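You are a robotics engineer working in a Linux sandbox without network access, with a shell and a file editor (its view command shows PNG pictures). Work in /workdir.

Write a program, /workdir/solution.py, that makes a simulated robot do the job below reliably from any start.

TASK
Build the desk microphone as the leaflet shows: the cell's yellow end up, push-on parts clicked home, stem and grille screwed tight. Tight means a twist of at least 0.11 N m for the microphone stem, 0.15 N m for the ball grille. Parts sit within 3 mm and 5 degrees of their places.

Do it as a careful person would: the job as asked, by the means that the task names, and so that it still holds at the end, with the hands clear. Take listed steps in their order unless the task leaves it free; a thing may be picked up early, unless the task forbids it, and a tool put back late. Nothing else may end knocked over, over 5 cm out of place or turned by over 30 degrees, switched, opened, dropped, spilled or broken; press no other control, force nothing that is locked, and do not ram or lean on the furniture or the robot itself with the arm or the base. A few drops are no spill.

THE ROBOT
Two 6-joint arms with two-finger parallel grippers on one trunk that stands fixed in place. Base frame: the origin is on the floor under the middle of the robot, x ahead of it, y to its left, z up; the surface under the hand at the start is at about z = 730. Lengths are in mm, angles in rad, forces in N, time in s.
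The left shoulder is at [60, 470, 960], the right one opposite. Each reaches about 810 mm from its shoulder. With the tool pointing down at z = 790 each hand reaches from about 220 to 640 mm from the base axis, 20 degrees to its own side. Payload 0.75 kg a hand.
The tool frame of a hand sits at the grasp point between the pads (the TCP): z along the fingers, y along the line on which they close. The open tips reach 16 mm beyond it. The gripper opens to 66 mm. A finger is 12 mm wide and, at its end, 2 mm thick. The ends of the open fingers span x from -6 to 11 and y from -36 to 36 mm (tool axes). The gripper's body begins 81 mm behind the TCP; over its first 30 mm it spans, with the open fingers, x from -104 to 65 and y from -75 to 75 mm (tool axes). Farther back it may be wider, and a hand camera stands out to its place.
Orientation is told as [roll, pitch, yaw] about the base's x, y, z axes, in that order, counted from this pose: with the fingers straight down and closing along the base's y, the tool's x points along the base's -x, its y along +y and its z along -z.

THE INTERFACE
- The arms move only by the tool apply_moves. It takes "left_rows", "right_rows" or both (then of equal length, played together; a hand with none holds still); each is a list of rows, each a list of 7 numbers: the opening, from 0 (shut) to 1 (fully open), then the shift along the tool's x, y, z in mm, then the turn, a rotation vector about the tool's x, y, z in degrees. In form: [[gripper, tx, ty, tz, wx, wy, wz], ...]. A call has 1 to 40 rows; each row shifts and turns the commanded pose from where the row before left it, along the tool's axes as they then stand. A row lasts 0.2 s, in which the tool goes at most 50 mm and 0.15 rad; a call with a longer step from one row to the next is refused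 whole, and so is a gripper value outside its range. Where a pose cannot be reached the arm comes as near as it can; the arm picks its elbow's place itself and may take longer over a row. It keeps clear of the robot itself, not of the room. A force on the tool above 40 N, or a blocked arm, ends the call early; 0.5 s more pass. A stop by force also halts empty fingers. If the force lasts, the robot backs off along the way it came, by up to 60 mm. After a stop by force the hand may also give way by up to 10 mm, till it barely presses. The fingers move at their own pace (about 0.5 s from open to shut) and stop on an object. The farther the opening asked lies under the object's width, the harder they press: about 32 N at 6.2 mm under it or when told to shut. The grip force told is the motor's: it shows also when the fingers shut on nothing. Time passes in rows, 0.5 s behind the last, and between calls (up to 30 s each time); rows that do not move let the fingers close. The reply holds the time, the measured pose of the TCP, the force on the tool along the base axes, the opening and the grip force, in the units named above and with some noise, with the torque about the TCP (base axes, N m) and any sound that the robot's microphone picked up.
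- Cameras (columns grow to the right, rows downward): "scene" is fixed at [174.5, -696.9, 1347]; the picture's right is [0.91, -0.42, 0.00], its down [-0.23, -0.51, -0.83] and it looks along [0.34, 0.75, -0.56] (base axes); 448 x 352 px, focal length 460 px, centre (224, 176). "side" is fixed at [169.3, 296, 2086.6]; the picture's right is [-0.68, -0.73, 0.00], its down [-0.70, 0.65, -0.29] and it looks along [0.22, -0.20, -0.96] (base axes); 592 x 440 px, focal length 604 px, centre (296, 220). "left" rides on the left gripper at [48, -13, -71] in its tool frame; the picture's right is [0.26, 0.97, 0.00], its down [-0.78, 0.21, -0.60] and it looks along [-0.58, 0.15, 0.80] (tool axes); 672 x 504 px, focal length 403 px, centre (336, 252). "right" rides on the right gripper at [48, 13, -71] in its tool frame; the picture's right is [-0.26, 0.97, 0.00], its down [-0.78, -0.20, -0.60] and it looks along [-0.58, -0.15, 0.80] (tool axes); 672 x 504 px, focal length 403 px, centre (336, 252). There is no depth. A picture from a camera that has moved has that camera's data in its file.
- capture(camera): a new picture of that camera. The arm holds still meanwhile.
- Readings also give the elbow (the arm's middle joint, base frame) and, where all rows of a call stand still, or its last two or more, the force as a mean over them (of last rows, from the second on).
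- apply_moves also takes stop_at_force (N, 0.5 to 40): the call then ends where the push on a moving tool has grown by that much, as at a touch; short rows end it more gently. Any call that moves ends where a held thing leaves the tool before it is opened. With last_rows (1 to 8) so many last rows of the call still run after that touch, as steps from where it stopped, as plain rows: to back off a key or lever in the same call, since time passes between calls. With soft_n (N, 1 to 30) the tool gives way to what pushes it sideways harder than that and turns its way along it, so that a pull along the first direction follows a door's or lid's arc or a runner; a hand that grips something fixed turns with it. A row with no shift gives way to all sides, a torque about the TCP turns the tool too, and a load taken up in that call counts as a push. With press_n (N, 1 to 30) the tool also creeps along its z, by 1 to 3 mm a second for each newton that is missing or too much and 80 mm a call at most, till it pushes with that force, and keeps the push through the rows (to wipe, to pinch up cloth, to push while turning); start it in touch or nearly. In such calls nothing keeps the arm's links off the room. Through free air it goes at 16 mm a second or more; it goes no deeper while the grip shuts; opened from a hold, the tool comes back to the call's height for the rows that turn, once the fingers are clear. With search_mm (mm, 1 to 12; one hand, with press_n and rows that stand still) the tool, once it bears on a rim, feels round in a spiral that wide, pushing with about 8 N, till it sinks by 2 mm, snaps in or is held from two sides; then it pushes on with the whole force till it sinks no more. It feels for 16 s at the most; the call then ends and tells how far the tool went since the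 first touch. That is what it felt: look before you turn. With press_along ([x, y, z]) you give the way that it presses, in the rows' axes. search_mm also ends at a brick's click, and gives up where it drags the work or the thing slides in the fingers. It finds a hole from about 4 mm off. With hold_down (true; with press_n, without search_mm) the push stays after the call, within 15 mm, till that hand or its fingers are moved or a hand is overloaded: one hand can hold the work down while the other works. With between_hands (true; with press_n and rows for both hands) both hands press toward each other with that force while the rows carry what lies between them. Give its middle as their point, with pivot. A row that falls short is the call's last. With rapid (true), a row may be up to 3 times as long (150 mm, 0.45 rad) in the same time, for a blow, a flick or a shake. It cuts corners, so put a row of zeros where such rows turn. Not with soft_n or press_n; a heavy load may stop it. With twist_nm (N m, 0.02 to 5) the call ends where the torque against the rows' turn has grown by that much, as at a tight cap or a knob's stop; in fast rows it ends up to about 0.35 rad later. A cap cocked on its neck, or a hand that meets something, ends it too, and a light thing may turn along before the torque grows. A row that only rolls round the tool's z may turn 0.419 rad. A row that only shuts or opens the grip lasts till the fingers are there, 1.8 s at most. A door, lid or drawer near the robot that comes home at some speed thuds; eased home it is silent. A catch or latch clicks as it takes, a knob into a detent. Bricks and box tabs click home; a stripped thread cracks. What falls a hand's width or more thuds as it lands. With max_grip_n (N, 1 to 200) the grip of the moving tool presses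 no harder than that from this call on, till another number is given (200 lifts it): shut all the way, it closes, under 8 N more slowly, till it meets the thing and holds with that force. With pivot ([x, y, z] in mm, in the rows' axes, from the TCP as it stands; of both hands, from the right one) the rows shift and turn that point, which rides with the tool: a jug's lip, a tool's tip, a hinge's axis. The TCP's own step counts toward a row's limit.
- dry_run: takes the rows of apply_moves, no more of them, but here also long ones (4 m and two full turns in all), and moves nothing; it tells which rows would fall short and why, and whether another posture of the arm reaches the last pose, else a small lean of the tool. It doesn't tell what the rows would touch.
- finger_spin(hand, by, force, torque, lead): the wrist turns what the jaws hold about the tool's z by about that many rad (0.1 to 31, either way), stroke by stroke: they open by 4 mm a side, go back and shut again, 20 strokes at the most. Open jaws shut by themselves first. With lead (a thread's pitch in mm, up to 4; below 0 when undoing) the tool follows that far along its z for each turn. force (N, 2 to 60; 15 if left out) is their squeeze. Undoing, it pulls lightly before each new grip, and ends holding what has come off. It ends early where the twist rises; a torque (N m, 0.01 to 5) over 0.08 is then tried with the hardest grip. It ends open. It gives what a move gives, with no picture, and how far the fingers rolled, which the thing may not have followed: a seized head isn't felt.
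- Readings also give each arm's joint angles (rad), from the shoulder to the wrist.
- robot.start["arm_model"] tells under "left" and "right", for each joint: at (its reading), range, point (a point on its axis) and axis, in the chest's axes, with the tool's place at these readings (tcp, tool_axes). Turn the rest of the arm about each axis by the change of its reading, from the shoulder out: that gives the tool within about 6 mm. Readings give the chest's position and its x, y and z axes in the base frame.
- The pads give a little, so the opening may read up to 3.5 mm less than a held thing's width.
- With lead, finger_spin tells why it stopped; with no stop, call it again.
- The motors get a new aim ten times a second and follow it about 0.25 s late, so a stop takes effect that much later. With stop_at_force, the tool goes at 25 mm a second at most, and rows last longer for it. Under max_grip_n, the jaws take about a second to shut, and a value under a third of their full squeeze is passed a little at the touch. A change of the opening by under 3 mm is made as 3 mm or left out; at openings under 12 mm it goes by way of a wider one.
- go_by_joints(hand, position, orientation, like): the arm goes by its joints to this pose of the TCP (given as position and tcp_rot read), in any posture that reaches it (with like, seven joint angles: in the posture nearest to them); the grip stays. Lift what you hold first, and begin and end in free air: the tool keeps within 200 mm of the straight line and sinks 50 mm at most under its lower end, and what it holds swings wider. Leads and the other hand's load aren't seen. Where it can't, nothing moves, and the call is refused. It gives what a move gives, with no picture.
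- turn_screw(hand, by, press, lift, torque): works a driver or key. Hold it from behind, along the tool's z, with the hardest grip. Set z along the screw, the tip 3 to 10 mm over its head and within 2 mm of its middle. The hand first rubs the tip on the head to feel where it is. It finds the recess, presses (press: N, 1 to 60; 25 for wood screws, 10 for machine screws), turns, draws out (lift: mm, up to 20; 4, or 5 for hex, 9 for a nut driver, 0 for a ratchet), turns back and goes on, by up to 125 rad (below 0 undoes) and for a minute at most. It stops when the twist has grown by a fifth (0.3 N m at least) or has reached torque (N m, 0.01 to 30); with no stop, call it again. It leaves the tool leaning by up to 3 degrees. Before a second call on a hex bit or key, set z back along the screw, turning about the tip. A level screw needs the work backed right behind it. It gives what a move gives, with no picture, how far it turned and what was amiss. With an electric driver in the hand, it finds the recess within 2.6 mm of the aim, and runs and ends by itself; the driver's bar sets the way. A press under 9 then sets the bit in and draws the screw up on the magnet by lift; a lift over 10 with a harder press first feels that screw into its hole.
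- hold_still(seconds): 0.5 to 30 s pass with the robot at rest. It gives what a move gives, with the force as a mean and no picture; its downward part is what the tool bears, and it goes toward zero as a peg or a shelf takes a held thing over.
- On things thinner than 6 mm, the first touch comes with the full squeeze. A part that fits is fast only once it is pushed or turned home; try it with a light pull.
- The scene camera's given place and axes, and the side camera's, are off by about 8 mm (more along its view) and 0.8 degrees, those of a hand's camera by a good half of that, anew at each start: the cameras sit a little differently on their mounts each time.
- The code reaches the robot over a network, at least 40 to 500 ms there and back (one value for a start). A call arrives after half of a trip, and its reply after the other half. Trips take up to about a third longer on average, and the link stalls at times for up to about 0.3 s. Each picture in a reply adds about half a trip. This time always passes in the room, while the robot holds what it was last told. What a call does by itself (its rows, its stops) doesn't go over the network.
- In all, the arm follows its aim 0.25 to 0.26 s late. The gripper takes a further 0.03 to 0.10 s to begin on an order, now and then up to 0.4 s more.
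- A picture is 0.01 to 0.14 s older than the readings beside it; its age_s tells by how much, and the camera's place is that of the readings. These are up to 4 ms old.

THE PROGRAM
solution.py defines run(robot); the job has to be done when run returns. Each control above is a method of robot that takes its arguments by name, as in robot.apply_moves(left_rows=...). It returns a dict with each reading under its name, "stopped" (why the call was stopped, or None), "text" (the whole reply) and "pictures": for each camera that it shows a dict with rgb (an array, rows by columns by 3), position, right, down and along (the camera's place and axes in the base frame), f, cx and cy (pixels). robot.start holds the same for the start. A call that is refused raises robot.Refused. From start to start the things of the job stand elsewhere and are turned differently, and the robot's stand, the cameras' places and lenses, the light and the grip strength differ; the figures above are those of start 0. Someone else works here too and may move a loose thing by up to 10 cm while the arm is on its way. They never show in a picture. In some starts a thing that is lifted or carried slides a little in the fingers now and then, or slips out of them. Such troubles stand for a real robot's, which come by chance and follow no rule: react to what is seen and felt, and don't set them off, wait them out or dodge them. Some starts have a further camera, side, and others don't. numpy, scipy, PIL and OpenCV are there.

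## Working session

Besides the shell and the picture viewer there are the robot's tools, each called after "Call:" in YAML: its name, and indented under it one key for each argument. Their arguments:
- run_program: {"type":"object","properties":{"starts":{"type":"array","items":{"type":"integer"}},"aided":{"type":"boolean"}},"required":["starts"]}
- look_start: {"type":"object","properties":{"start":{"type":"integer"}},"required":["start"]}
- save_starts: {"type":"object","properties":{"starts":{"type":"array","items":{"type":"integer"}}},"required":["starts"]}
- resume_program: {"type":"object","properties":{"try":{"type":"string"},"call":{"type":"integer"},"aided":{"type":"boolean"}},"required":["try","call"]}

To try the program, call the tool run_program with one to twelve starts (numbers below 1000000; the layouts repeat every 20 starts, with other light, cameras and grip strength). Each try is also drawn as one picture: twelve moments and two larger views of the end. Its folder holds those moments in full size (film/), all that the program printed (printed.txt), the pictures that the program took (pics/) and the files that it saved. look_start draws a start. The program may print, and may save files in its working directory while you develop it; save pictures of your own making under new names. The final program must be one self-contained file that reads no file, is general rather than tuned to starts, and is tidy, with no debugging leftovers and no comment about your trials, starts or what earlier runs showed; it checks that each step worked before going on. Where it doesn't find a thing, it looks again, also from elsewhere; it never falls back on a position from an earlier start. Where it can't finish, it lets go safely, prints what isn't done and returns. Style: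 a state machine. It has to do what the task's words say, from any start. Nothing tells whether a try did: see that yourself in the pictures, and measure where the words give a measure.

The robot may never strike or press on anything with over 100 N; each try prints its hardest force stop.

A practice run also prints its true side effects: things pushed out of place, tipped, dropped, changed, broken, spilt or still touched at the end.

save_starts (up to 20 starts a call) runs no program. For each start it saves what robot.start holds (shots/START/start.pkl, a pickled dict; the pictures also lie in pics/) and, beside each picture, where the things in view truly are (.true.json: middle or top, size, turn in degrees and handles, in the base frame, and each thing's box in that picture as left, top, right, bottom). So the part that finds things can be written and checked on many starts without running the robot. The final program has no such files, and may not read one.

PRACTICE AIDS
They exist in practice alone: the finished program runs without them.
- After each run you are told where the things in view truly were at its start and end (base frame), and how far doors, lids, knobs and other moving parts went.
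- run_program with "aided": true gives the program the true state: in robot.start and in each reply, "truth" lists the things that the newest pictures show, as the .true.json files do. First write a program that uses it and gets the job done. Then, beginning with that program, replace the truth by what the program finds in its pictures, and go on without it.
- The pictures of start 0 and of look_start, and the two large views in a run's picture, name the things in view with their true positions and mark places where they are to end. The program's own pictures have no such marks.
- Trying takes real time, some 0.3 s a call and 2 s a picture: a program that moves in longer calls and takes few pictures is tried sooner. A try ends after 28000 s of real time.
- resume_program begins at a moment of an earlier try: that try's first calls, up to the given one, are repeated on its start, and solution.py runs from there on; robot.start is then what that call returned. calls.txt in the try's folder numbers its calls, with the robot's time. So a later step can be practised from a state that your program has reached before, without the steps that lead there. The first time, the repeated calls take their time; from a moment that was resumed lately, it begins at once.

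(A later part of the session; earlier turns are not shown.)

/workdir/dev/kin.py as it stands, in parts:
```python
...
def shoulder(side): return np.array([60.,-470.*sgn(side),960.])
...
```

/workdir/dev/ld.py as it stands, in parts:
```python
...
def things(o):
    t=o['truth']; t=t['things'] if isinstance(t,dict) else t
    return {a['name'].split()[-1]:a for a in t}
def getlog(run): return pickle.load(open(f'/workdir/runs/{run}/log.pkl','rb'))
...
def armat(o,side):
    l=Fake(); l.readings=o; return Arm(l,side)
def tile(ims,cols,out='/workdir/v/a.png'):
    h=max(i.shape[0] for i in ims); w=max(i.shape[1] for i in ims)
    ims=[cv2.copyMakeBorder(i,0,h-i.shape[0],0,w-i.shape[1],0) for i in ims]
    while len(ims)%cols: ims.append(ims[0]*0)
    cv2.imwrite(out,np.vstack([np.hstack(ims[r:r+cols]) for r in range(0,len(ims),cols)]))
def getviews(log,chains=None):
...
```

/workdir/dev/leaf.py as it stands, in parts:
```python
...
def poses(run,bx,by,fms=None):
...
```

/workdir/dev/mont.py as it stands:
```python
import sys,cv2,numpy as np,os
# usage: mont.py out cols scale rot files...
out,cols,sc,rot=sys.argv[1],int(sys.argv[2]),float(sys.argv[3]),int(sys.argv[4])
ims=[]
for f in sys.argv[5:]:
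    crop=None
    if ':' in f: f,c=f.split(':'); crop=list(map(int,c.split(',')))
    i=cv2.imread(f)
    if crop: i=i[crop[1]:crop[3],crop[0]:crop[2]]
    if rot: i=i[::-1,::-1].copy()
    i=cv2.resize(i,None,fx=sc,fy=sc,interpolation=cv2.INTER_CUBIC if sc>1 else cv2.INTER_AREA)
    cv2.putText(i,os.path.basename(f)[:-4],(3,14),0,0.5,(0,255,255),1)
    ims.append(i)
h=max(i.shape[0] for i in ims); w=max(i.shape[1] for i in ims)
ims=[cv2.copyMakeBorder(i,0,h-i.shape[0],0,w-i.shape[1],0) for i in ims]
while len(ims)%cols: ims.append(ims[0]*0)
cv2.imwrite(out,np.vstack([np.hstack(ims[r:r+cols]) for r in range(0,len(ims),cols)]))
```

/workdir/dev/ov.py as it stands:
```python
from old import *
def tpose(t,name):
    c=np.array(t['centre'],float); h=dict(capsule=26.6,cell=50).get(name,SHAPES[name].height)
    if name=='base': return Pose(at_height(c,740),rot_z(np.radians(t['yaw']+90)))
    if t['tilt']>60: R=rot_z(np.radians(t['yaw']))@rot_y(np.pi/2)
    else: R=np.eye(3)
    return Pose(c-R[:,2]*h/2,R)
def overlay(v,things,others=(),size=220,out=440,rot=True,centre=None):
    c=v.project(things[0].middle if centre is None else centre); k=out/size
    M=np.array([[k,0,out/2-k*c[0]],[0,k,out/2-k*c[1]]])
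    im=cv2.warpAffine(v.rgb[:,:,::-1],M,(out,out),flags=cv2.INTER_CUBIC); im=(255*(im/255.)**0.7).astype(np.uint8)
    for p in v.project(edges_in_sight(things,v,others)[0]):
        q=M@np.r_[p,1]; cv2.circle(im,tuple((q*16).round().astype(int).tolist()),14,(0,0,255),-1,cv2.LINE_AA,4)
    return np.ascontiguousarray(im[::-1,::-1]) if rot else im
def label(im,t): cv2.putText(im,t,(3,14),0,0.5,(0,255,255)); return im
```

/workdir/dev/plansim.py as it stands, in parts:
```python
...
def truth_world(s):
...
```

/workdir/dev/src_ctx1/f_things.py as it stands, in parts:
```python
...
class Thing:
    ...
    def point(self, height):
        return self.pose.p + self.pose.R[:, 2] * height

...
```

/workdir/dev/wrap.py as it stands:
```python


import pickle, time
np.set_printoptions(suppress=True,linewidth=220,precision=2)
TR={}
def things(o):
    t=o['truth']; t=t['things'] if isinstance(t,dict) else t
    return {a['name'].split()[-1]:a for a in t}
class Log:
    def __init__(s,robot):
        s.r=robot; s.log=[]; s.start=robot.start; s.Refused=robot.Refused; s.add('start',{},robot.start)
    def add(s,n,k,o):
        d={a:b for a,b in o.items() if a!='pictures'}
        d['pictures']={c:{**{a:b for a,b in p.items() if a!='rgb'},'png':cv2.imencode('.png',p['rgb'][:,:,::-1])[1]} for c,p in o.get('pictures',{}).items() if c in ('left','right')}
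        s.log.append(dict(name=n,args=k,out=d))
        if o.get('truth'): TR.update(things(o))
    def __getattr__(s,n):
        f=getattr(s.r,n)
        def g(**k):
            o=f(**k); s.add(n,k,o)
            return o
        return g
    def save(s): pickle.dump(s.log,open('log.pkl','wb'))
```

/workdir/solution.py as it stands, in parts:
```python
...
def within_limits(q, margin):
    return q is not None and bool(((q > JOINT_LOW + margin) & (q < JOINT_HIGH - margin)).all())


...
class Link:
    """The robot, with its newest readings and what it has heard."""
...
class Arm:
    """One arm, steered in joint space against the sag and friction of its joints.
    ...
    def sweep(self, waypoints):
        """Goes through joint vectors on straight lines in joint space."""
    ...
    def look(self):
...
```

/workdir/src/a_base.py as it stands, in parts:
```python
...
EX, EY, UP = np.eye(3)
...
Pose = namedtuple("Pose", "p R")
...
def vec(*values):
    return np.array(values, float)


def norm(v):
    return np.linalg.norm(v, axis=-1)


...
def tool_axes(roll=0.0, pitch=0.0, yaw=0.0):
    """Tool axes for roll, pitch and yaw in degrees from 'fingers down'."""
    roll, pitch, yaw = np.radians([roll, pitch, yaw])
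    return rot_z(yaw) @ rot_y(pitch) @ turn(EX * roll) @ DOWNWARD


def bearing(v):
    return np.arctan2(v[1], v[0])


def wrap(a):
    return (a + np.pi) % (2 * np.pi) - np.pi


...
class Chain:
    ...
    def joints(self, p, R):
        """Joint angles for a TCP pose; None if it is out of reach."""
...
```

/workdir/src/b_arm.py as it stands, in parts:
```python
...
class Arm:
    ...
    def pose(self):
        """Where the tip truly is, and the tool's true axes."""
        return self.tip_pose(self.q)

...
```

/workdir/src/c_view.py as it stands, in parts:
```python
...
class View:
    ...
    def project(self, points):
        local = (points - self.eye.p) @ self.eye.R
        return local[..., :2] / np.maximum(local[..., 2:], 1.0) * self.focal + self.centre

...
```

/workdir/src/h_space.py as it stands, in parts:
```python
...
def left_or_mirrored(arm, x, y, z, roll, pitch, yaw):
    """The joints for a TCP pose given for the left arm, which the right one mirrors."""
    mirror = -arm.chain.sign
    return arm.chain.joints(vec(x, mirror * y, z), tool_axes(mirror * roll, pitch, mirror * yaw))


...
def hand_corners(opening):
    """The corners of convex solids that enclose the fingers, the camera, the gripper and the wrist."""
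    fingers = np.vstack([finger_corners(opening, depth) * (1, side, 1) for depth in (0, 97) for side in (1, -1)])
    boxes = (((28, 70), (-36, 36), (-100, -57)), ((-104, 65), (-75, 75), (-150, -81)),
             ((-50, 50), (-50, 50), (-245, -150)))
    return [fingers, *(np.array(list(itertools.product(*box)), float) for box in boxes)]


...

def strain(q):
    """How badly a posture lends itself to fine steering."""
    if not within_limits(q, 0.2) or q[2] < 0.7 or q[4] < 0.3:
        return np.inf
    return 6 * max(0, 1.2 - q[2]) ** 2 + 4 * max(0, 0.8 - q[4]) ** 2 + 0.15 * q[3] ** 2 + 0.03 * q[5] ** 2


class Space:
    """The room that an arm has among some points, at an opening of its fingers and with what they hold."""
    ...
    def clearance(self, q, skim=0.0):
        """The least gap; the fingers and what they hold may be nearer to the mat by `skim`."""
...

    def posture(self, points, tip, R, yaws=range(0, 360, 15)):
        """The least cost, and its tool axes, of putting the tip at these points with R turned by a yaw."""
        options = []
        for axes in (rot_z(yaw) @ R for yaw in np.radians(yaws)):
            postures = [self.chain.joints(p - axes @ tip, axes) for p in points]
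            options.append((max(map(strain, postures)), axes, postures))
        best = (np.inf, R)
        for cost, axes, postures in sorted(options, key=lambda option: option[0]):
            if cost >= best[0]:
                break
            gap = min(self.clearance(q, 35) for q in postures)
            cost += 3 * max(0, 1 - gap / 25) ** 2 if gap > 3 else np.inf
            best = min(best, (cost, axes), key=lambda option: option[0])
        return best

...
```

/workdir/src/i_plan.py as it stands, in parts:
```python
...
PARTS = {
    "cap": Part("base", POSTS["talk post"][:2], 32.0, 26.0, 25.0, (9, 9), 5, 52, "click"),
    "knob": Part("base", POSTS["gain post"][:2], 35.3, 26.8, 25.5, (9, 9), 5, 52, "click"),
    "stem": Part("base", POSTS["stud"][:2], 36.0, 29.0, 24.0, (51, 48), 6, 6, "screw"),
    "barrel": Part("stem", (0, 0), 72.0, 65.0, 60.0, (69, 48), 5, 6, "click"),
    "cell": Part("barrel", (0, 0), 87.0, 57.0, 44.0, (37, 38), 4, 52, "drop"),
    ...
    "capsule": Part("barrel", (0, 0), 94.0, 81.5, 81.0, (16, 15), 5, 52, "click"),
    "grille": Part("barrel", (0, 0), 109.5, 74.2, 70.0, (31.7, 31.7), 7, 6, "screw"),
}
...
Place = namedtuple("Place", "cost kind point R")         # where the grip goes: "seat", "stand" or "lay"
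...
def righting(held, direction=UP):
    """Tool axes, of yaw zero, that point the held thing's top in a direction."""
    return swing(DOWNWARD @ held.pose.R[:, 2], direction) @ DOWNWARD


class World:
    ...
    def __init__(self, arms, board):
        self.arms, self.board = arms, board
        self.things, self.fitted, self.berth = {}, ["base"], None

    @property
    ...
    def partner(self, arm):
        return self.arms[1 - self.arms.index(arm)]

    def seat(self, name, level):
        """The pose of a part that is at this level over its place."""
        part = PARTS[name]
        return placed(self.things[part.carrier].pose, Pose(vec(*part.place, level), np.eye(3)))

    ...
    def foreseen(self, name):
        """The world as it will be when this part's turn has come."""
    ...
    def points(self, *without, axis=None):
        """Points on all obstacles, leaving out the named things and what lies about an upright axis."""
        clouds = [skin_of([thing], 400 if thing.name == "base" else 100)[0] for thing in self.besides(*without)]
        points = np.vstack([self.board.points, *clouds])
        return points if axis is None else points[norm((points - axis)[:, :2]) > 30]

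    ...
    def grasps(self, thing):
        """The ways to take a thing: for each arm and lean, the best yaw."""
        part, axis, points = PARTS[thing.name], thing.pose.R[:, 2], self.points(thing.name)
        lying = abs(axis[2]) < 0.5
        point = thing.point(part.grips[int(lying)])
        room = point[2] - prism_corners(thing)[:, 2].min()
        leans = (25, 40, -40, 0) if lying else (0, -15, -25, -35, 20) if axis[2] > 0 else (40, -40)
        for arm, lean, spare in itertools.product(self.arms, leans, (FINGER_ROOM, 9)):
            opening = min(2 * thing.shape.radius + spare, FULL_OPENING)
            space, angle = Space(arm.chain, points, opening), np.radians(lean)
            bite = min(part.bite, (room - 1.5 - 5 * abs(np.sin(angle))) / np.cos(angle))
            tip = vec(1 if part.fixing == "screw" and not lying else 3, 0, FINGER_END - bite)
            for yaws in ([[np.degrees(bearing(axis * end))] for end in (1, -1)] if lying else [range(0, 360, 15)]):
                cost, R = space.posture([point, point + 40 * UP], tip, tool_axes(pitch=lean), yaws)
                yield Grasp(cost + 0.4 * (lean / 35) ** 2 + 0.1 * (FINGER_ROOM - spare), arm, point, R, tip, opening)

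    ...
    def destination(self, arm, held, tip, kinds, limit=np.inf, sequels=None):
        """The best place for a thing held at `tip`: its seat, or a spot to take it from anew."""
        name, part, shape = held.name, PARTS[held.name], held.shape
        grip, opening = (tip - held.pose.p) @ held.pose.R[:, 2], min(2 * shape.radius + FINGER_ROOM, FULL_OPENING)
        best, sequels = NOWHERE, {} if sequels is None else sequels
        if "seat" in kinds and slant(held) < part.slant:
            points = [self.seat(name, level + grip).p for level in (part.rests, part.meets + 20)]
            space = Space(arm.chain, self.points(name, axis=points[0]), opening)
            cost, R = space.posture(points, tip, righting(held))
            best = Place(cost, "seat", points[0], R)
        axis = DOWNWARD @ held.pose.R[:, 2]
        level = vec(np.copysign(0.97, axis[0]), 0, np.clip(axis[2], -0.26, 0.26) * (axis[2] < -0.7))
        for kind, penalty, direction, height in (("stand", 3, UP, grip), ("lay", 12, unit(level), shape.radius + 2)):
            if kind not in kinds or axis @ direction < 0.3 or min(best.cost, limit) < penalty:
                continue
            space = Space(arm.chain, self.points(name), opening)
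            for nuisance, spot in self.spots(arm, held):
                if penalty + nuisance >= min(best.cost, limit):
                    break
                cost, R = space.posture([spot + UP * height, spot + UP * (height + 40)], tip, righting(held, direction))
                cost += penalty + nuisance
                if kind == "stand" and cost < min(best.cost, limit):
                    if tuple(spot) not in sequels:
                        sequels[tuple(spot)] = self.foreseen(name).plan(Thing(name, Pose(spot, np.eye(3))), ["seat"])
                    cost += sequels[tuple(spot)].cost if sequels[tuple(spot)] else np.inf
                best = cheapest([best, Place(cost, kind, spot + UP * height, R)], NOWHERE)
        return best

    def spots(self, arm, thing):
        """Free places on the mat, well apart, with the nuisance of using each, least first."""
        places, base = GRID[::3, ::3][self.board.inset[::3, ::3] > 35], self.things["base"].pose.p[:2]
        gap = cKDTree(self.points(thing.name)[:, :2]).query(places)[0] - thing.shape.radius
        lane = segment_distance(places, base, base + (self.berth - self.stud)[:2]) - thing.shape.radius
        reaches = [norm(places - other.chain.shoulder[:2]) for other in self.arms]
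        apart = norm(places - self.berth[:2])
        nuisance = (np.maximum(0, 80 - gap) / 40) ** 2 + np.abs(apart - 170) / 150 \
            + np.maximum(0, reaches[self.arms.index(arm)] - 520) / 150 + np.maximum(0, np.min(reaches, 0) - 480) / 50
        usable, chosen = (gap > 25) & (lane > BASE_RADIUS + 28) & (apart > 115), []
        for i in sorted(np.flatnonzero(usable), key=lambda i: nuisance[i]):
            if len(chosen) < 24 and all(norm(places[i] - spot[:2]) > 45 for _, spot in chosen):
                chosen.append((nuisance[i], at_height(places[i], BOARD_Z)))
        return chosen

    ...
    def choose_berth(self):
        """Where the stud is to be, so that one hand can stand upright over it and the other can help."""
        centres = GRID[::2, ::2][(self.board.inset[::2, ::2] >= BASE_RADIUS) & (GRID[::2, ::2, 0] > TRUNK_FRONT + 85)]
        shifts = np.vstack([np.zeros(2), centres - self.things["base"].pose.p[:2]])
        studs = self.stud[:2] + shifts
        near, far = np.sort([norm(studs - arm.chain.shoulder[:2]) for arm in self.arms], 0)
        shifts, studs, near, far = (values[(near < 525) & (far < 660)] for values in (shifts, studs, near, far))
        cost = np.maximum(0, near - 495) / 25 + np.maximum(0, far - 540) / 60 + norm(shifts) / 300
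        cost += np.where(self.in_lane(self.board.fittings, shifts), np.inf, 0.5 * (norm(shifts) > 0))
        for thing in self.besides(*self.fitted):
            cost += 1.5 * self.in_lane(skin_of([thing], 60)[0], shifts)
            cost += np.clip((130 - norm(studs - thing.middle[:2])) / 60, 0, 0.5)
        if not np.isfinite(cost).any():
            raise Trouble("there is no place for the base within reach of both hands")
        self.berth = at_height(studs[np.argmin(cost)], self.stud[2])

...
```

```bash
cd /workdir; python - <<'EOF'
p='src/h_space.py'; s=open(p).read()
old=s[s.index('    def posture(self'):s.index('        best = (np.inf, R)')]
new='''    def posture(self, poses, tip, yaws=range(0, 360, 15)):
        """The least cost of putting the tip at all these poses, turned by one yaw, and the first one's axes."""
        options = []
        for yaw in map(rot_z, np.radians(yaws)):
            postures = [self.chain.joints(p - yaw @ R @ tip, yaw @ R) for p, R in poses]
            options.append((max(map(strain, postures)), yaw @ poses[0].R, postures))
'''
s=s.replace(old,new).replace('best = (np.inf, R)','best = (np.inf, poses[0].R)')
s=s.replace('''def strain(q):''','''def descent(point, R, height=40):
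    """The poses at both ends of a way straight down onto a point."""
    return [Pose(point, R), Pose(point + UP * height, R)]


def strain(q):''')
open(p,'w').write(s)

p='src/i_plan.py'; s=open(p).read()
s=s.replace('(31.7, 31.7), 7, 6, "screw")','(31.7, 31.7), 7, 52, "screw")')
s=s.replace('space.posture([point, point + 40 * UP], tip, tool_axes(pitch=lean), yaws)','space.posture(descent(point, tool_axes(pitch=lean)), tip, yaws)')
s=s.replace('''            points = [self.seat(name, level + grip).p for level in (part.rests, part.meets + 20)]
            space = Space(arm.chain, self.points(name, axis=points[0]), opening)
            cost, R = space.posture(points, tip, righting(held))
            best = Place(cost, "seat", points[0], R)
''','''            point = self.seat(name, part.rests + grip).p
            space = Space(arm.chain, self.points(name, axis=point), opening)
            cost, R = space.posture(descent(point, righting(held), part.meets - part.rests + 10), tip)
            best = Place(cost, "seat", point, R)
''')
s=s.replace('''                cost, R = space.posture([spot + UP * height, spot + UP * (height + 40)], tip, righting(held, direction))
''','''                poses = descent(spot + UP * height, righting(held, direction))
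                if kind == "lay":
                    poses.append(Pose(poses[1].p, tool_axes(pitch=35, yaw=np.degrees(bearing(direction)))))
                cost, R = space.posture(poses, tip)
''')
s=s.replace('''        reaches = [norm(places - other.chain.shoulder[:2]) for other in self.arms]
''','''        own, builder = (norm(places - one.chain.shoulder[:2]) for one in (arm, self.builder))
        fitter = builder if PARTS[thing.name].slant < 10 else np.minimum(own, builder)
''').replace('''            + np.maximum(0, reaches[self.arms.index(arm)] - 520) / 150 + np.maximum(0, np.min(reaches, 0) - 480) / 50
''','''            + np.maximum(0, own - 520) / 150 + np.maximum(0, fitter - 480) / 50
''')
s=s.replace('''        self.things, self.fitted, self.berth = {}, ["base"], None
''','''        self.things, self.fitted, self.berth, self.builder = {}, ["base"], None, None
''')
s=s.replace('''        """Where the stud is to be, so that one hand can stand upright over it and the other can help."""
''','''        """Where the stud is to be, so that the builder's hand can stand upright over it and the other can help."""
        self.builder = min(self.arms, key=lambda arm: sum(norm(self.things[name].middle - arm.chain.shoulder)
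                                                          for name in ("stem", "barrel")))
''').replace('''        near, far = np.sort([norm(studs - arm.chain.shoulder[:2]) for arm in self.arms], 0)
''','''        near, far = (norm(studs - arm.chain.shoulder[:2]) for arm in (self.builder, self.partner(self.builder)))
''')
open(p,'w').write(s)
EOF
cd dev; (python plansim.py "range(10)" > /tmp/a.txt 2>&1 & python plansim.py "range(10,20)" > /tmp/b.txt 2>&1; wait); cat /tmp/a.txt /tmp/b.txt | sed -e 's/ t0\.[0-9]//g; s/>seat//g' | cut -c1-330
```

```text
/workdir/src/i_plan.py:33: RuntimeWarning: invalid value encountered in arccos
  return np.degrees(np.arccos(-held.pose.R[2, 2]))

 0 stud [495.  50.] -> [358.  72.] [497, 619]
cap:l0>stand[460. 204.] c4.1 t5.8 | barrel:l25>stand[328. 240.] c3.9 | DRAG cap:l0 c0.9 | knob:l0 c0.7 | stem:l25>stand[448. 216.] c4.0 | stem:l0 c0.0 | barrel:l0 c0.0 | cell:r35 c0.6 | ring:r25 c1.4 | capsule:r25 c0.8 | grille:r35 c0.6 | 
 1 stud [ 445. -100.] -> [342.  64.] [494, 604]
DRAG cap:l0 c0.9 | knob:l0 c0.7 | stem:l25>stand[436. 204.] c5.0 | stem:l0 c0.0 | barrel:l40>stand[292. 228.] c3.8 | barrel:l0 c0.0 | cell:r25 c0.5 | ring:r25 c0.5 | capsule:l15 c0.4 | grille:r25 c0.7 | 
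 2 stud [445. -50.] -> [310.  40.] [497, 568]
cell:r0>stand[ 292. -132.] c3.4 t1.3 | DRAG cap:l20 c1.2 | knob:l20 c1.5 | stem:l0>lay[316. 204.] c12.8 | stem:l25>stand[292. 252.] c4.7 | stem:l0 c0.1 | barrel:l40>stand[268. 204.] c3.8 | barrel:l0 c0.0 | cell:r20 c0.4 | ring:r15 c0.4 | capsule:r15 c0.2 | grille:r25 c0.6 | 
 3 stud [495. -50.] -> [358.  40.] [523, 591]
cap:r0>stand[304. -72.] c4.2 t4.6 | knob:l20>stand[304. 192.] c4.2 t2.8 | DRAG cap:r0 c0.9 | knob:l20 c0.8 | stem:l25>stand[316. 204.] c4.1 | stem:l0 c0.0 | barrel:l0>lay[400. 204.] c12.0 | barrel:l40>stand[316. 204.] c4.0 | barrel:l0>stand[316. 204.] c3.1 | barrel:l0>stand[316. 204.] c3.1 | cell:r25 c0.4 | ring:r20 c0.8 | capsu
 4 stud [ 445. -100.] -> [310.  40.] [497, 568]
DRAG cap:l0 c0.9 | knob:l0 c0.7 | stem:l25>stand[424. 168.] c5.3 | stem:l0 c0.0 | barrel:l40>stand[268. 204.] c3.8 | barrel:l0 c0.0 | cell:l25 c0.3 | ring:r15 c0.3 | capsule:r20 c0.3 | grille:r20 c0.4 | 
 5 stud [445.   0.] -> [310.  40.] [497, 568]
barrel:l0>lay[424. 168.] c12.2 | DRAG cap:r0 c1.1 | knob:l20 c1.7 | stem:l0>lay[316. 204.] c12.6 | stem:l40>stand[316. 204.] c4.2 | stem:l0 c0.0 | barrel:l40>stand[268. 204.] c4.5 | barrel:l0 c0.0 | cell:r20 c0.4 | ring:r15 c0.2 | capsule:r15 c0.3 t1.1 | grille:r25 c0.4 | 
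 6 stud [495. 100.] -> [358.  72.] [497, 619]
DRAG cap:l20 c1.2 | knob:l0 c0.7 | stem:l25>stand[376. 240.] c4.1 | stem:l0 c0.0 | barrel:l0>lay[388. 240.] c13.0 | barrel:l25>stand[328. 240.] c3.9 | barrel:l0 c0.0 | cell:r35 c0.9 | ring:r25 c0.6 | capsule:r25 c0.6 | grille:r35 c0.6 | 
 7 stud [395. 100.] -> [286. 104.] [430, 617]
DRAG cap:l20 c1.1 | knob:l20 c0.8 | stem:l25>lay[412. 216.] c12.5 | stem:l25>stand[412. 264.] c4.5 | stem:l0 c0.0 | barrel:l25>lay[388. 288.] c12.6 | barrel:l40>stand[280. 276.] c4.0 | barrel:l0 c0.0 | cell:r35 c0.7 | ring:r25 c0.6 | capsule:r35 c1.2 t1.3 | grille:l0 c0.1 | 
 8 stud [445. 100.] -> [310.  80.] [463, 604]
cap:l20>stand[268. 240.] c4.4 t7.3 | DRAG cap:l20 c1.1 | knob:l20 c0.8 | stem:l25>lay[364. 240.] c12.3 | stem:l25>stand[364. 240.] c4.1 | stem:l0 c0.0 | barrel:l40>stand[304. 252.] c4.7 | barrel:l0 c0.0 | cell:r25 c0.5 | ring:l15 c0.4 t1.6 | capsule:r25 c0.4 t1.0 | grille:r25 c0.5 | 
 9 stud [495. -50.] -> [358.  72.] [497, 619]
capsule:l20>stand[496. 276.] c4.0 | DRAG cap:l0 c0.9 | knob:l25 c1.4 | stem:l25>stand[304. 204.] c5.2 | stem:l0 c0.0 | barrel:l40>stand[388. 240.] c3.9 | barrel:l0 c0.0 | cell:r35 c0.7 | ring:r35 c2.5 | capsule:l0 c0.0 | grille:r35 c0.6 | 
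 10 stud [445. 100.] -> [310.  80.] [463, 604]
DRAG cap:l20 c1.0 | knob:l20 c1.0 | stem:l25>stand[364. 240.] c5.2 | stem:l0 c0.0 | barrel:l40>stand[364. 240.] c5.8 | barrel:l0 c0.0 | cell:l15 c0.3 | ring:r25 c0.4 t1.2 |     capsule NO PLAN
grille:r25 c0.6 | 
 11 stud [445.   0.] -> [310.  40.] [497, 568]
knob:l0>stand[460. 204.] c4.3 t4.2 | DRAG cap:l20 c1.1 | knob:l0 c0.7 | stem:l25>stand[268. 204.] c5.1 | stem:l0 c0.0 | barrel:l40>stand[268. 204.] c3.8 | barrel:l0 c0.0 | cell:r15 c0.3 | ring:r15 c0.2 | capsule:r15 c0.3 | grille:r20 c0.4 | 
 12 stud [545.   0.] -> [406.  80.] [521, 650]
cap:l0>stand[460. 240.] c3.9 t5.5 | knob:l20>stand[352. 240.] c4.1 t3.9 | DRAG cap:l0 c0.9 | knob:l20 c0.8 | stem:l0>lay[400. 252.] c12.0 | stem:l25>stand[352. 240.] c4.3 | stem:l0 c0.0 | barrel:l0>lay[460. 240.] c12.4 | barrel:l40>stand[352. 240.] c3.9 | barrel:l0 c0.1 | cell:r35 c0.9 | ring:r35 c0.7 | capsule:r35 c0.8 | grille
 13 stud [445. -50.] -> [310.  40.] [497, 568]
cap:l0>stand[352. 204.] c4.0 t7.0 | DRAG cap:l0 c0.9 | knob:l20 c1.6 | stem:l25>stand[268. 204.] c4.1 | stem:l0 c0.0 | barrel:l25>lay[424. 168.] c13.2 | barrel:l40>stand[268. 204.] c4.0 | barrel:l0 c0.0 | cell:r20 c0.4 | ring:r15 c0.3 | capsule:r20 c0.3 | grille:r20 c0.4 | 
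 14 stud [445. -50.] -> [310.  40.] [497, 568]
DRAG cap:l15 c1.1 | knob:l15 c0.9 | stem:l25>stand[268. 204.] c6.3 | stem:l0 c0.0 | barrel:l40>stand[268. 204.] c3.8 | barrel:l0 c0.0 | cell:r15 c0.4 | ring:r20 c0.3 | capsule:r15 c0.3 | grille:r20 c0.6 | 
 15 stud [445. 100.] -> [310.  40.] [497, 568]
grille:l0>stand[268. 204.] c3.5 | DRAG cap:l0 c0.9 | knob:l20 c1.0 | stem:l0>lay[388. 192.] c12.1 | stem:l40>stand[388. 192.] c4.1 | stem:l0 c0.0 | barrel:l25>stand[388. 192.] c4.2 | barrel:l0 c0.0 | cell:r15 c1.8 | ring:r15 c0.2 | capsule:r15 c0.3 | grille:l0 c0.2 | 
 16 stud [445.   0.] -> [310.  40.] [497, 568]
DRAG cap:l20 c1.1 | knob:l0 c0.8 | stem:l25>stand[268. 204.] c4.2 | stem:l0 c0.0 | barrel:l40>stand[268. 204.] c4.3 | barrel:l0 c0.0 | cell:r15 c0.4 | ring:r20 c0.3 | capsule:r25 c1.1 t1.1 | grille:r15 c0.4 | 
 17 stud [ 445. -100.] -> [310.  48.] [490, 575]
cap:r0>stand[ 268. -132.] c4.6 t3.1 | cell:l0>stand[280. 216.] c3.2 | capsule:l15>stand[340. 240.] c4.2 t1.4 | DRAG cap:r0 c0.9 | knob:l20 c1.0 | stem:l25>stand[472. 240.] c4.7 | stem:l0 c0.0 | barrel:l25>stand[424. 168.] c5.9 | barrel:l0 c0.0 | cell:l0 c0.1 | ring:r15 c0.4 | capsule:l0 c0.1 | grille:r25 c0.4 | 
 18 stud [395. 100.] -> [286.  40.] [486, 558]
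    capsule NO PLAN
DRAG cap:l0 c0.9 | knob:l20 c0.8 | stem:l25>lay[376. 216.] c14.8 | stem:l40>stand[256. 204.] c4.0 | stem:l0 c0.0 | barrel:l25>lay[400. 168.] c12.6 | barrel:l40>stand[268. 204.] c4.1 | barrel:l0 c0.0 | cell:r15 c0.5 | ring:r20 c0.5 |     capsule NO PLAN
grille:r15 c0.3 | 
 19 stud [445. -50.] -> [310.  40.] [497, 568]
cell:l0>stand[316. 204.] c3.1 | DRAG cap:l0 c0.9 | knob:l0>lay[412. 144.] c12.5 | knob:l0>lay[412. 144.] c12.4 | knob:l0>lay[412. 144.] c12.4 | knob:l0>lay[412. 144.] c12.4 | stem:l25>stand[256. 264.] c5.2 | stem:l0 c0.1 | barrel:l40>stand[424. 168.] c3.9 | barrel:l0 c0.0 | cell:l0 c0.1 | ring:r20 c0.6 | capsule:r20 c0.3 | grill
```

```bash
cd /workdir; sed -i 's/np.arccos(-held.pose.R\[2, 2\])/np.arccos(np.clip(-held.pose.R[2, 2], -1, 1))/' src/i_plan.py; cat > dev/t.py <<'EOF'
from plansim import *
for s,n in [(2,'stem'),(3,'barrel'),(5,'stem'),(5,'barrel'),(6,'barrel'),(7,'stem'),(7,'barrel'),(8,'stem'),(12,'stem'),(12,'barrel'),(13,'barrel'),(15,'stem'),(18,'stem'),(18,'barrel')]:
    W=truth_world(s); W.choose_berth(); W=W.foreseen(n); t=W.things[n]; A=W.arms[0]; ax=t.pose.R[:,2]; p=t.point(48)
    print(s,n,p,'rel yaw',np.degrees(wrap(bearing(ax)-bearing(p-A.chain.shoulder))).round(),'dist',norm((p-A.chain.shoulder)[:2]).round())
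    sp=Space(A.chain,W.points(n),40)
    for lean,flip in ((25,0),(40,0),(-40,180)):
        R=tool_axes(0,lean,np.degrees(bearing(ax))+flip); q=A.chain.joints(p-R@vec(3,0,10),R)
        print('     ',lean,q,q is not None and round(sp.clearance(q,35)))
EOF
cd dev; python t.py; python mont.py ../v/a.png 2 1.6 0 ../shots/10/pics/000_scene.png ../shots/18/pics/000_scene.png
```

```text
2 stem [300.12 268.04 750.  ] rel yaw -74.0 dist 314.0
      25 [ 0.95  0.5   2.1  -0.51  0.84 -0.64] -3
      40 [ 1.06  0.63  1.99 -0.62  1.08 -0.48] -9
      -40 [ 1.05  0.61  2.   -0.63  1.08  2.66] -3
3 barrel [446.46 128.63 756.  ] rel yaw 49.0 dist 516.0
      25 [0.6  1.11 0.79 0.29 1.58 0.7 ] 25
      40 None False
      -40 None False
5 stem [342.81 335.71 750.  ] rel yaw 165.0 dist 313.0
      25 [0.34 0.31 2.57 2.34 0.21 0.46] 3
      40 [0.25 0.43 2.7  2.69 0.68 0.01] -9
      -40 [ 0.26  0.41  2.69  2.68  0.65 -3.11] 3
5 barrel [318.35 135.36 756.  ] rel yaw -74.0 dist 423.0
      25 [ 1.11  0.7   1.63 -0.44  1.07 -0.83] -18
      40 [ 1.19  0.83  1.5  -0.6   1.29 -0.7 ] -25
      -40 [ 1.18  0.81  1.51 -0.6   1.29  2.44] -25
6 barrel [521.42 256.14 756.  ] rel yaw 14.0 dist 509.0
      25 [0.4  1.24 0.52 0.09 1.81 0.21] -30
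      40 None False
      -40 None False
7 stem [306.65 457.09 750.  ] rel yaw -158.0 dist 247.0
      25 [ 0.26  0.24  2.78 -2.37  0.34 -0.2 ] -27
      40 [ 0.46  0.45  2.87 -2.48  0.83  0.17] -34
      -40 [ 0.43  0.42  2.87 -2.48  0.81 -3.  ] -18
7 barrel [273.63 251.91 756.  ] rel yaw -120.0 dist 305.0
      25 [ 1.09  0.34  2.41 -1.02  0.5  -0.87] -27
      40 [ 1.26  0.45  2.42 -1.32  0.72 -0.41] -34
      -40 [ 1.24  0.44  2.42 -1.32  0.72  2.71] -33
8 stem [295.12 358.83 750.  ] rel yaw 150.0 dist 260.0
      25 [0.2  0.26 2.71 2.03 0.33 0.37] -20
      40 [-0.01  0.43  2.79  2.24  0.74 -0.09] -29
      -40 [0.02 0.41 2.78 2.24 0.73 3.09] -12
12 stem [571.91 366.54 750.  ] rel yaw 4.0 dist 522.0
      25 None False
      40 None False
      -40 None False
12 barrel [516.75 150.53 756.  ] rel yaw -126.0 dist 557.0
      25 [ 0.76  0.84  1.34 -0.54  0.82 -1.71] -31
      40 [ 0.84  0.85  1.44 -0.97  0.8  -1.29] -34
      -40 [ 0.83  0.85  1.44 -0.96  0.8   1.84] -20
13 barrel [518.5  198.16 756.  ] rel yaw 33.0 dist 533.0
      25 None False
      40 None False
      -40 None False
15 stem [399.02 252.63 750.  ] rel yaw -150.0 dist 403.0
      25 [ 0.71  0.45  2.2  -1.1   0.29 -1.45] 38
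      40 [ 0.81  0.51  2.32 -2.01  0.51 -0.46] 11
      -40 [ 0.79  0.5   2.31 -1.99  0.49  2.65] 18
18 stem [468.88 287.04 750.  ] rel yaw -42.0 dist 448.0
      25 [ 0.54  0.88  1.27 -0.25  1.36 -0.51] -33
      40 [ 0.59  1.08  0.98 -0.35  1.69 -0.5 ] -33
      -40 [ 0.58  1.05  1.02 -0.36  1.68  2.64] -30
18 barrel [293.29 314.41 756.  ] rel yaw -93.0 dist 280.0
      25 [ 0.91  0.37  2.34 -0.71  0.68 -0.7 ] -21
      40 [ 1.05  0.5   2.27 -0.85  0.9  -0.44] -26
      -40 [ 1.04  0.49  2.28 -0.86  0.9   2.69] -16
```

View /workdir/v/a.png

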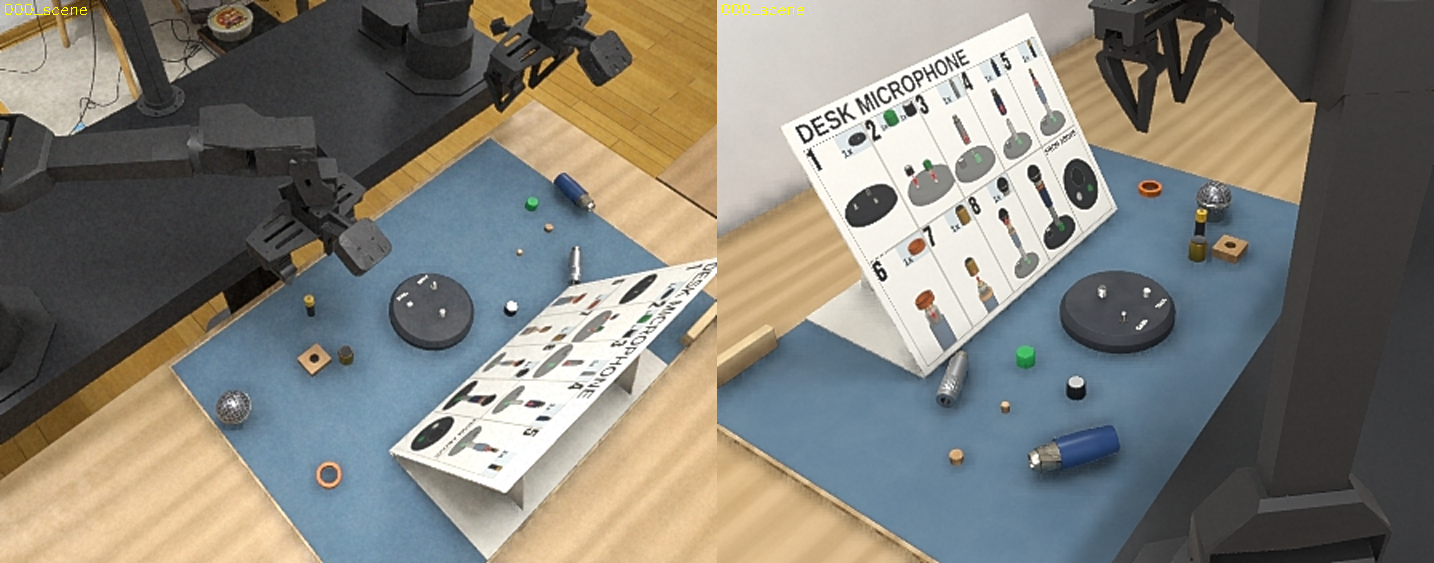

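```bash
cd /workdir; cat > dev/x_23.py <<'EOF'
def run(robot):
    r=Log(robot); f=open('dbg.txt','w')
    try:
        link=Link(r); A=Arm(link,'left'); B=Arm(link,'right')
        for a in (A,B): a.sweep([left_or_mirrored(a,*PARK)])
        A.sweep([A.joints(vec(330,130,1010),tool_axes(0,-60,-90))])
        for yaw in (0,90,180,45):
            B.sweep([B.joints(vec(330,-160,930),tool_axes(0,0,yaw))]); A.look()
        for a in (B,A): a.sweep([left_or_mirrored(a,*PARK)])
        # how near may the hand come to the trunk
        for y in (300,130):
          for yaw in (-114,-170,0):
            for lean in (25,40,0):
                if lean and not yaw: continue
                R=tool_axes(0,lean,yaw); q=A.chain.joints(vec(380,y,800),R)
                if not within_limits(q,0.1): continue
                A.sweep([A.joints(vec(380,y,900),R)])
                d=[R.T@vec(0,0,-140)]+[R.T@vec(-10,0,0)]*18
                o=r.dry_run(left_rows=[[1,*map(float,v),0,0,0] for v in d]); print(y,yaw,lean,o['text'][:330],file=f)
    finally: r.save(); f.close()
EOF
cat src/*.py dev/wrap.py dev/x_23.py > solution.py
```

```text
(no output)
```

Call:
run_program:
  starts: [12]
  aided: true

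```text
start 12: the program ran to its end; ended at 92 s after 43 calls; force stops 0; side effects: none; picture: runs/027_start12/film.png
truly, at the start (base frame, mm): microphone cell middle [485.0, -333.0, 765.0], turned -21.0 degrees; channel colour ring middle [562.0, -311.0, 745.0], turned -43.0 degrees; gain wheel knob middle [418.0, -5.0, 748.0], turned -123.0 degrees; talk button cap middle [436.0, 127.0, 748.0], turned -21.0 degrees; microphone stem middle [560.0, 368.0, 750.0], turned -7.0 degrees; microphone barrel middle [521.0, 152.0, 756.0], turned -161.0 degrees; ball grille middle [552.0, -191.0, 768.0], turned 124.0 degrees; microphone capsule middle [390.0, -319.0, 753.0], turned 180.0 degrees; microphone base middle [523.0, 0.0, 758.0], turned -90.0 degrees; microphone work board middle [578.0, 0.0, 750.0], turned -90.0 degrees; microphone leaflet middle [742.0, 0.0, 873.0], turned -90.0 degrees
truly, at the end (base frame, mm): microphone cell middle [485.0, -333.0, 765.0], turned -21.0 degrees; channel colour ring middle [562.0, -311.0, 745.0], turned -43.0 degrees; gain wheel knob middle [418.0, -5.0, 748.0], turned -123.0 degrees; talk button cap middle [436.0, 127.0, 748.0], turned -21.0 degrees; microphone stem middle [560.0, 368.0, 750.0], turned -7.0 degrees; microphone barrel middle [521.0, 152.0, 756.0], turned -161.0 degrees; ball grille middle [552.0, -191.0, 768.0], turned 124.0 degrees; microphone capsule middle [390.0, -319.0, 753.0], turned 180.0 degrees; microphone base middle [523.0, 0.0, 758.0], turned -90.0 degrees; microphone work board middle [578.0, 0.0, 750.0], turned -90.0 degrees; microphone leaflet middle [742.0, 0.0, 873.0], turned -90.0 degrees
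```

```bash
cd /workdir; cut -c1-300 runs/027_start12/dbg.txt; cat > dev/t.py <<'EOF'
from ld import *
log=getlog('027_start12'); vs=getviews(log); ims=[]
for v in vs:
    o=[e['out'] for e in log[:v.i] if 'left_position' in e['out']][-1]; B=armat(o,'right'); p,R=B.pose
    im=np.ascontiguousarray((255*(v.rgb[:,:,::-1]/255.)**0.55).astype(np.uint8))
    for c in hand_corners(66)[1:]:
        uv=v.project(p+c@R.T)
        for i,j in itertools.combinations(range(8),2):
            if bin(i^j).count('1')==1: cv2.line(im,tuple(uv[i].astype(int).tolist()),tuple(uv[j].astype(int).tolist()),(0,0,255),1)
    ims.append(im[::-1,::-1])
tile(ims,2)
EOF
cd dev; python t.py
```

```text
300 -114 25 left hand would fall short: row 14, 15, 16, 17, 18, 19 (row 14: the arm would meet the robot's body; short by 13.0 mm and 0.0 rad; no clear posture reaches the last pose from here)
300 -114 40 left hand would fall short: row 13, 14, 15, 16, 17, 18, 19 (row 13: the arm would meet the robot's body; short by 13.0 mm and 0.0 rad; no clear posture reaches the last pose from here)
300 -114 0 left hand would fall short: row 16, 17, 18, 19 (row 16: the arm would meet the robot's body; short by 8.0 mm and 0.0 rad; no clear posture reaches the last pose from here)
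300 -170 25 left hand would fall short: row 7, 8, 9, 10, 11, 12, 13, 14, 15, 16, 17, 18, 19 (row 7: the arm would meet the robot's body; short by 8.0 mm and 0.0 rad; no clear posture reaches the last pose from here)
300 -170 40 left hand would fall short: row 6, 7, 8, 9, 10, 11, 12, 13, 14, 15, 16, 17, 18, 19 (row 6: the arm would meet the robot's body; short by 8.0 mm and 0.0 rad; no clear posture reaches the last pose from here)
300 -170 0 left hand would fall short: row 19 (row 19: the arm would meet the robot's body; short by 6.0 mm and 0.0 rad; no clear posture reaches the last pose from here; it does with the tool turned by [-0.209, 0.157, 0.0] rad about the base axes)
300 0 0 left hand would fall short: row 17, 18, 19 (row 17: the arm would meet the robot's body; short by 10.0 mm and 0.0 rad; no clear posture reaches the last pose from here; it does with the tool turned by [-0.192, 0.192, 0.0] rad about the base axes)
130 -114 25 left hand would fall short: row 13, 14, 15, 16, 17, 18, 19 (row 13: the arm would meet the robot's body; short by 4.0 mm and 0.0 rad; no clear posture reaches the last pose from here)
130 -114 40 left hand would fall short: row 12, 13, 14, 15, 16, 17, 18, 19 (row 12: the arm would meet the robot's body; short by 5.0 mm and 0.0 rad; no clear posture reaches the last pose from here)
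130 -114 0 left hand would fall short: row 16, 17, 18, 19 (row 16: the arm would meet the robot's body; short by 7.0 mm and 0.0 rad; no clear posture reaches the last pose from here)
130 -170 25 left hand would fall short: row 7, 8, 9, 10, 11, 12, 13, 14, 15, 16, 17, 18, 19 (row 7: the arm would meet the robot's body; short by 9.0 mm and 0.0 rad; no clear posture reaches the last pose from here)
130 -170 40 left hand would fall short: row 6, 7, 8, 9, 10, 11, 12, 13, 14, 15, 16, 17, 18, 19 (row 6: the arm would meet the robot's body; short by 10.0 mm and 0.0 rad; no clear posture reaches the last pose from here)
130 -170 0 left hand would fall short: row 19 (row 19: the arm would meet the robot's body; short by 7.0 mm and 0.0 rad; no clear posture reaches the last pose from here; it does with the tool turned by [-0.052, 0.262, 0.0] rad about the base axes)
130 0 0 every row is in reach
```

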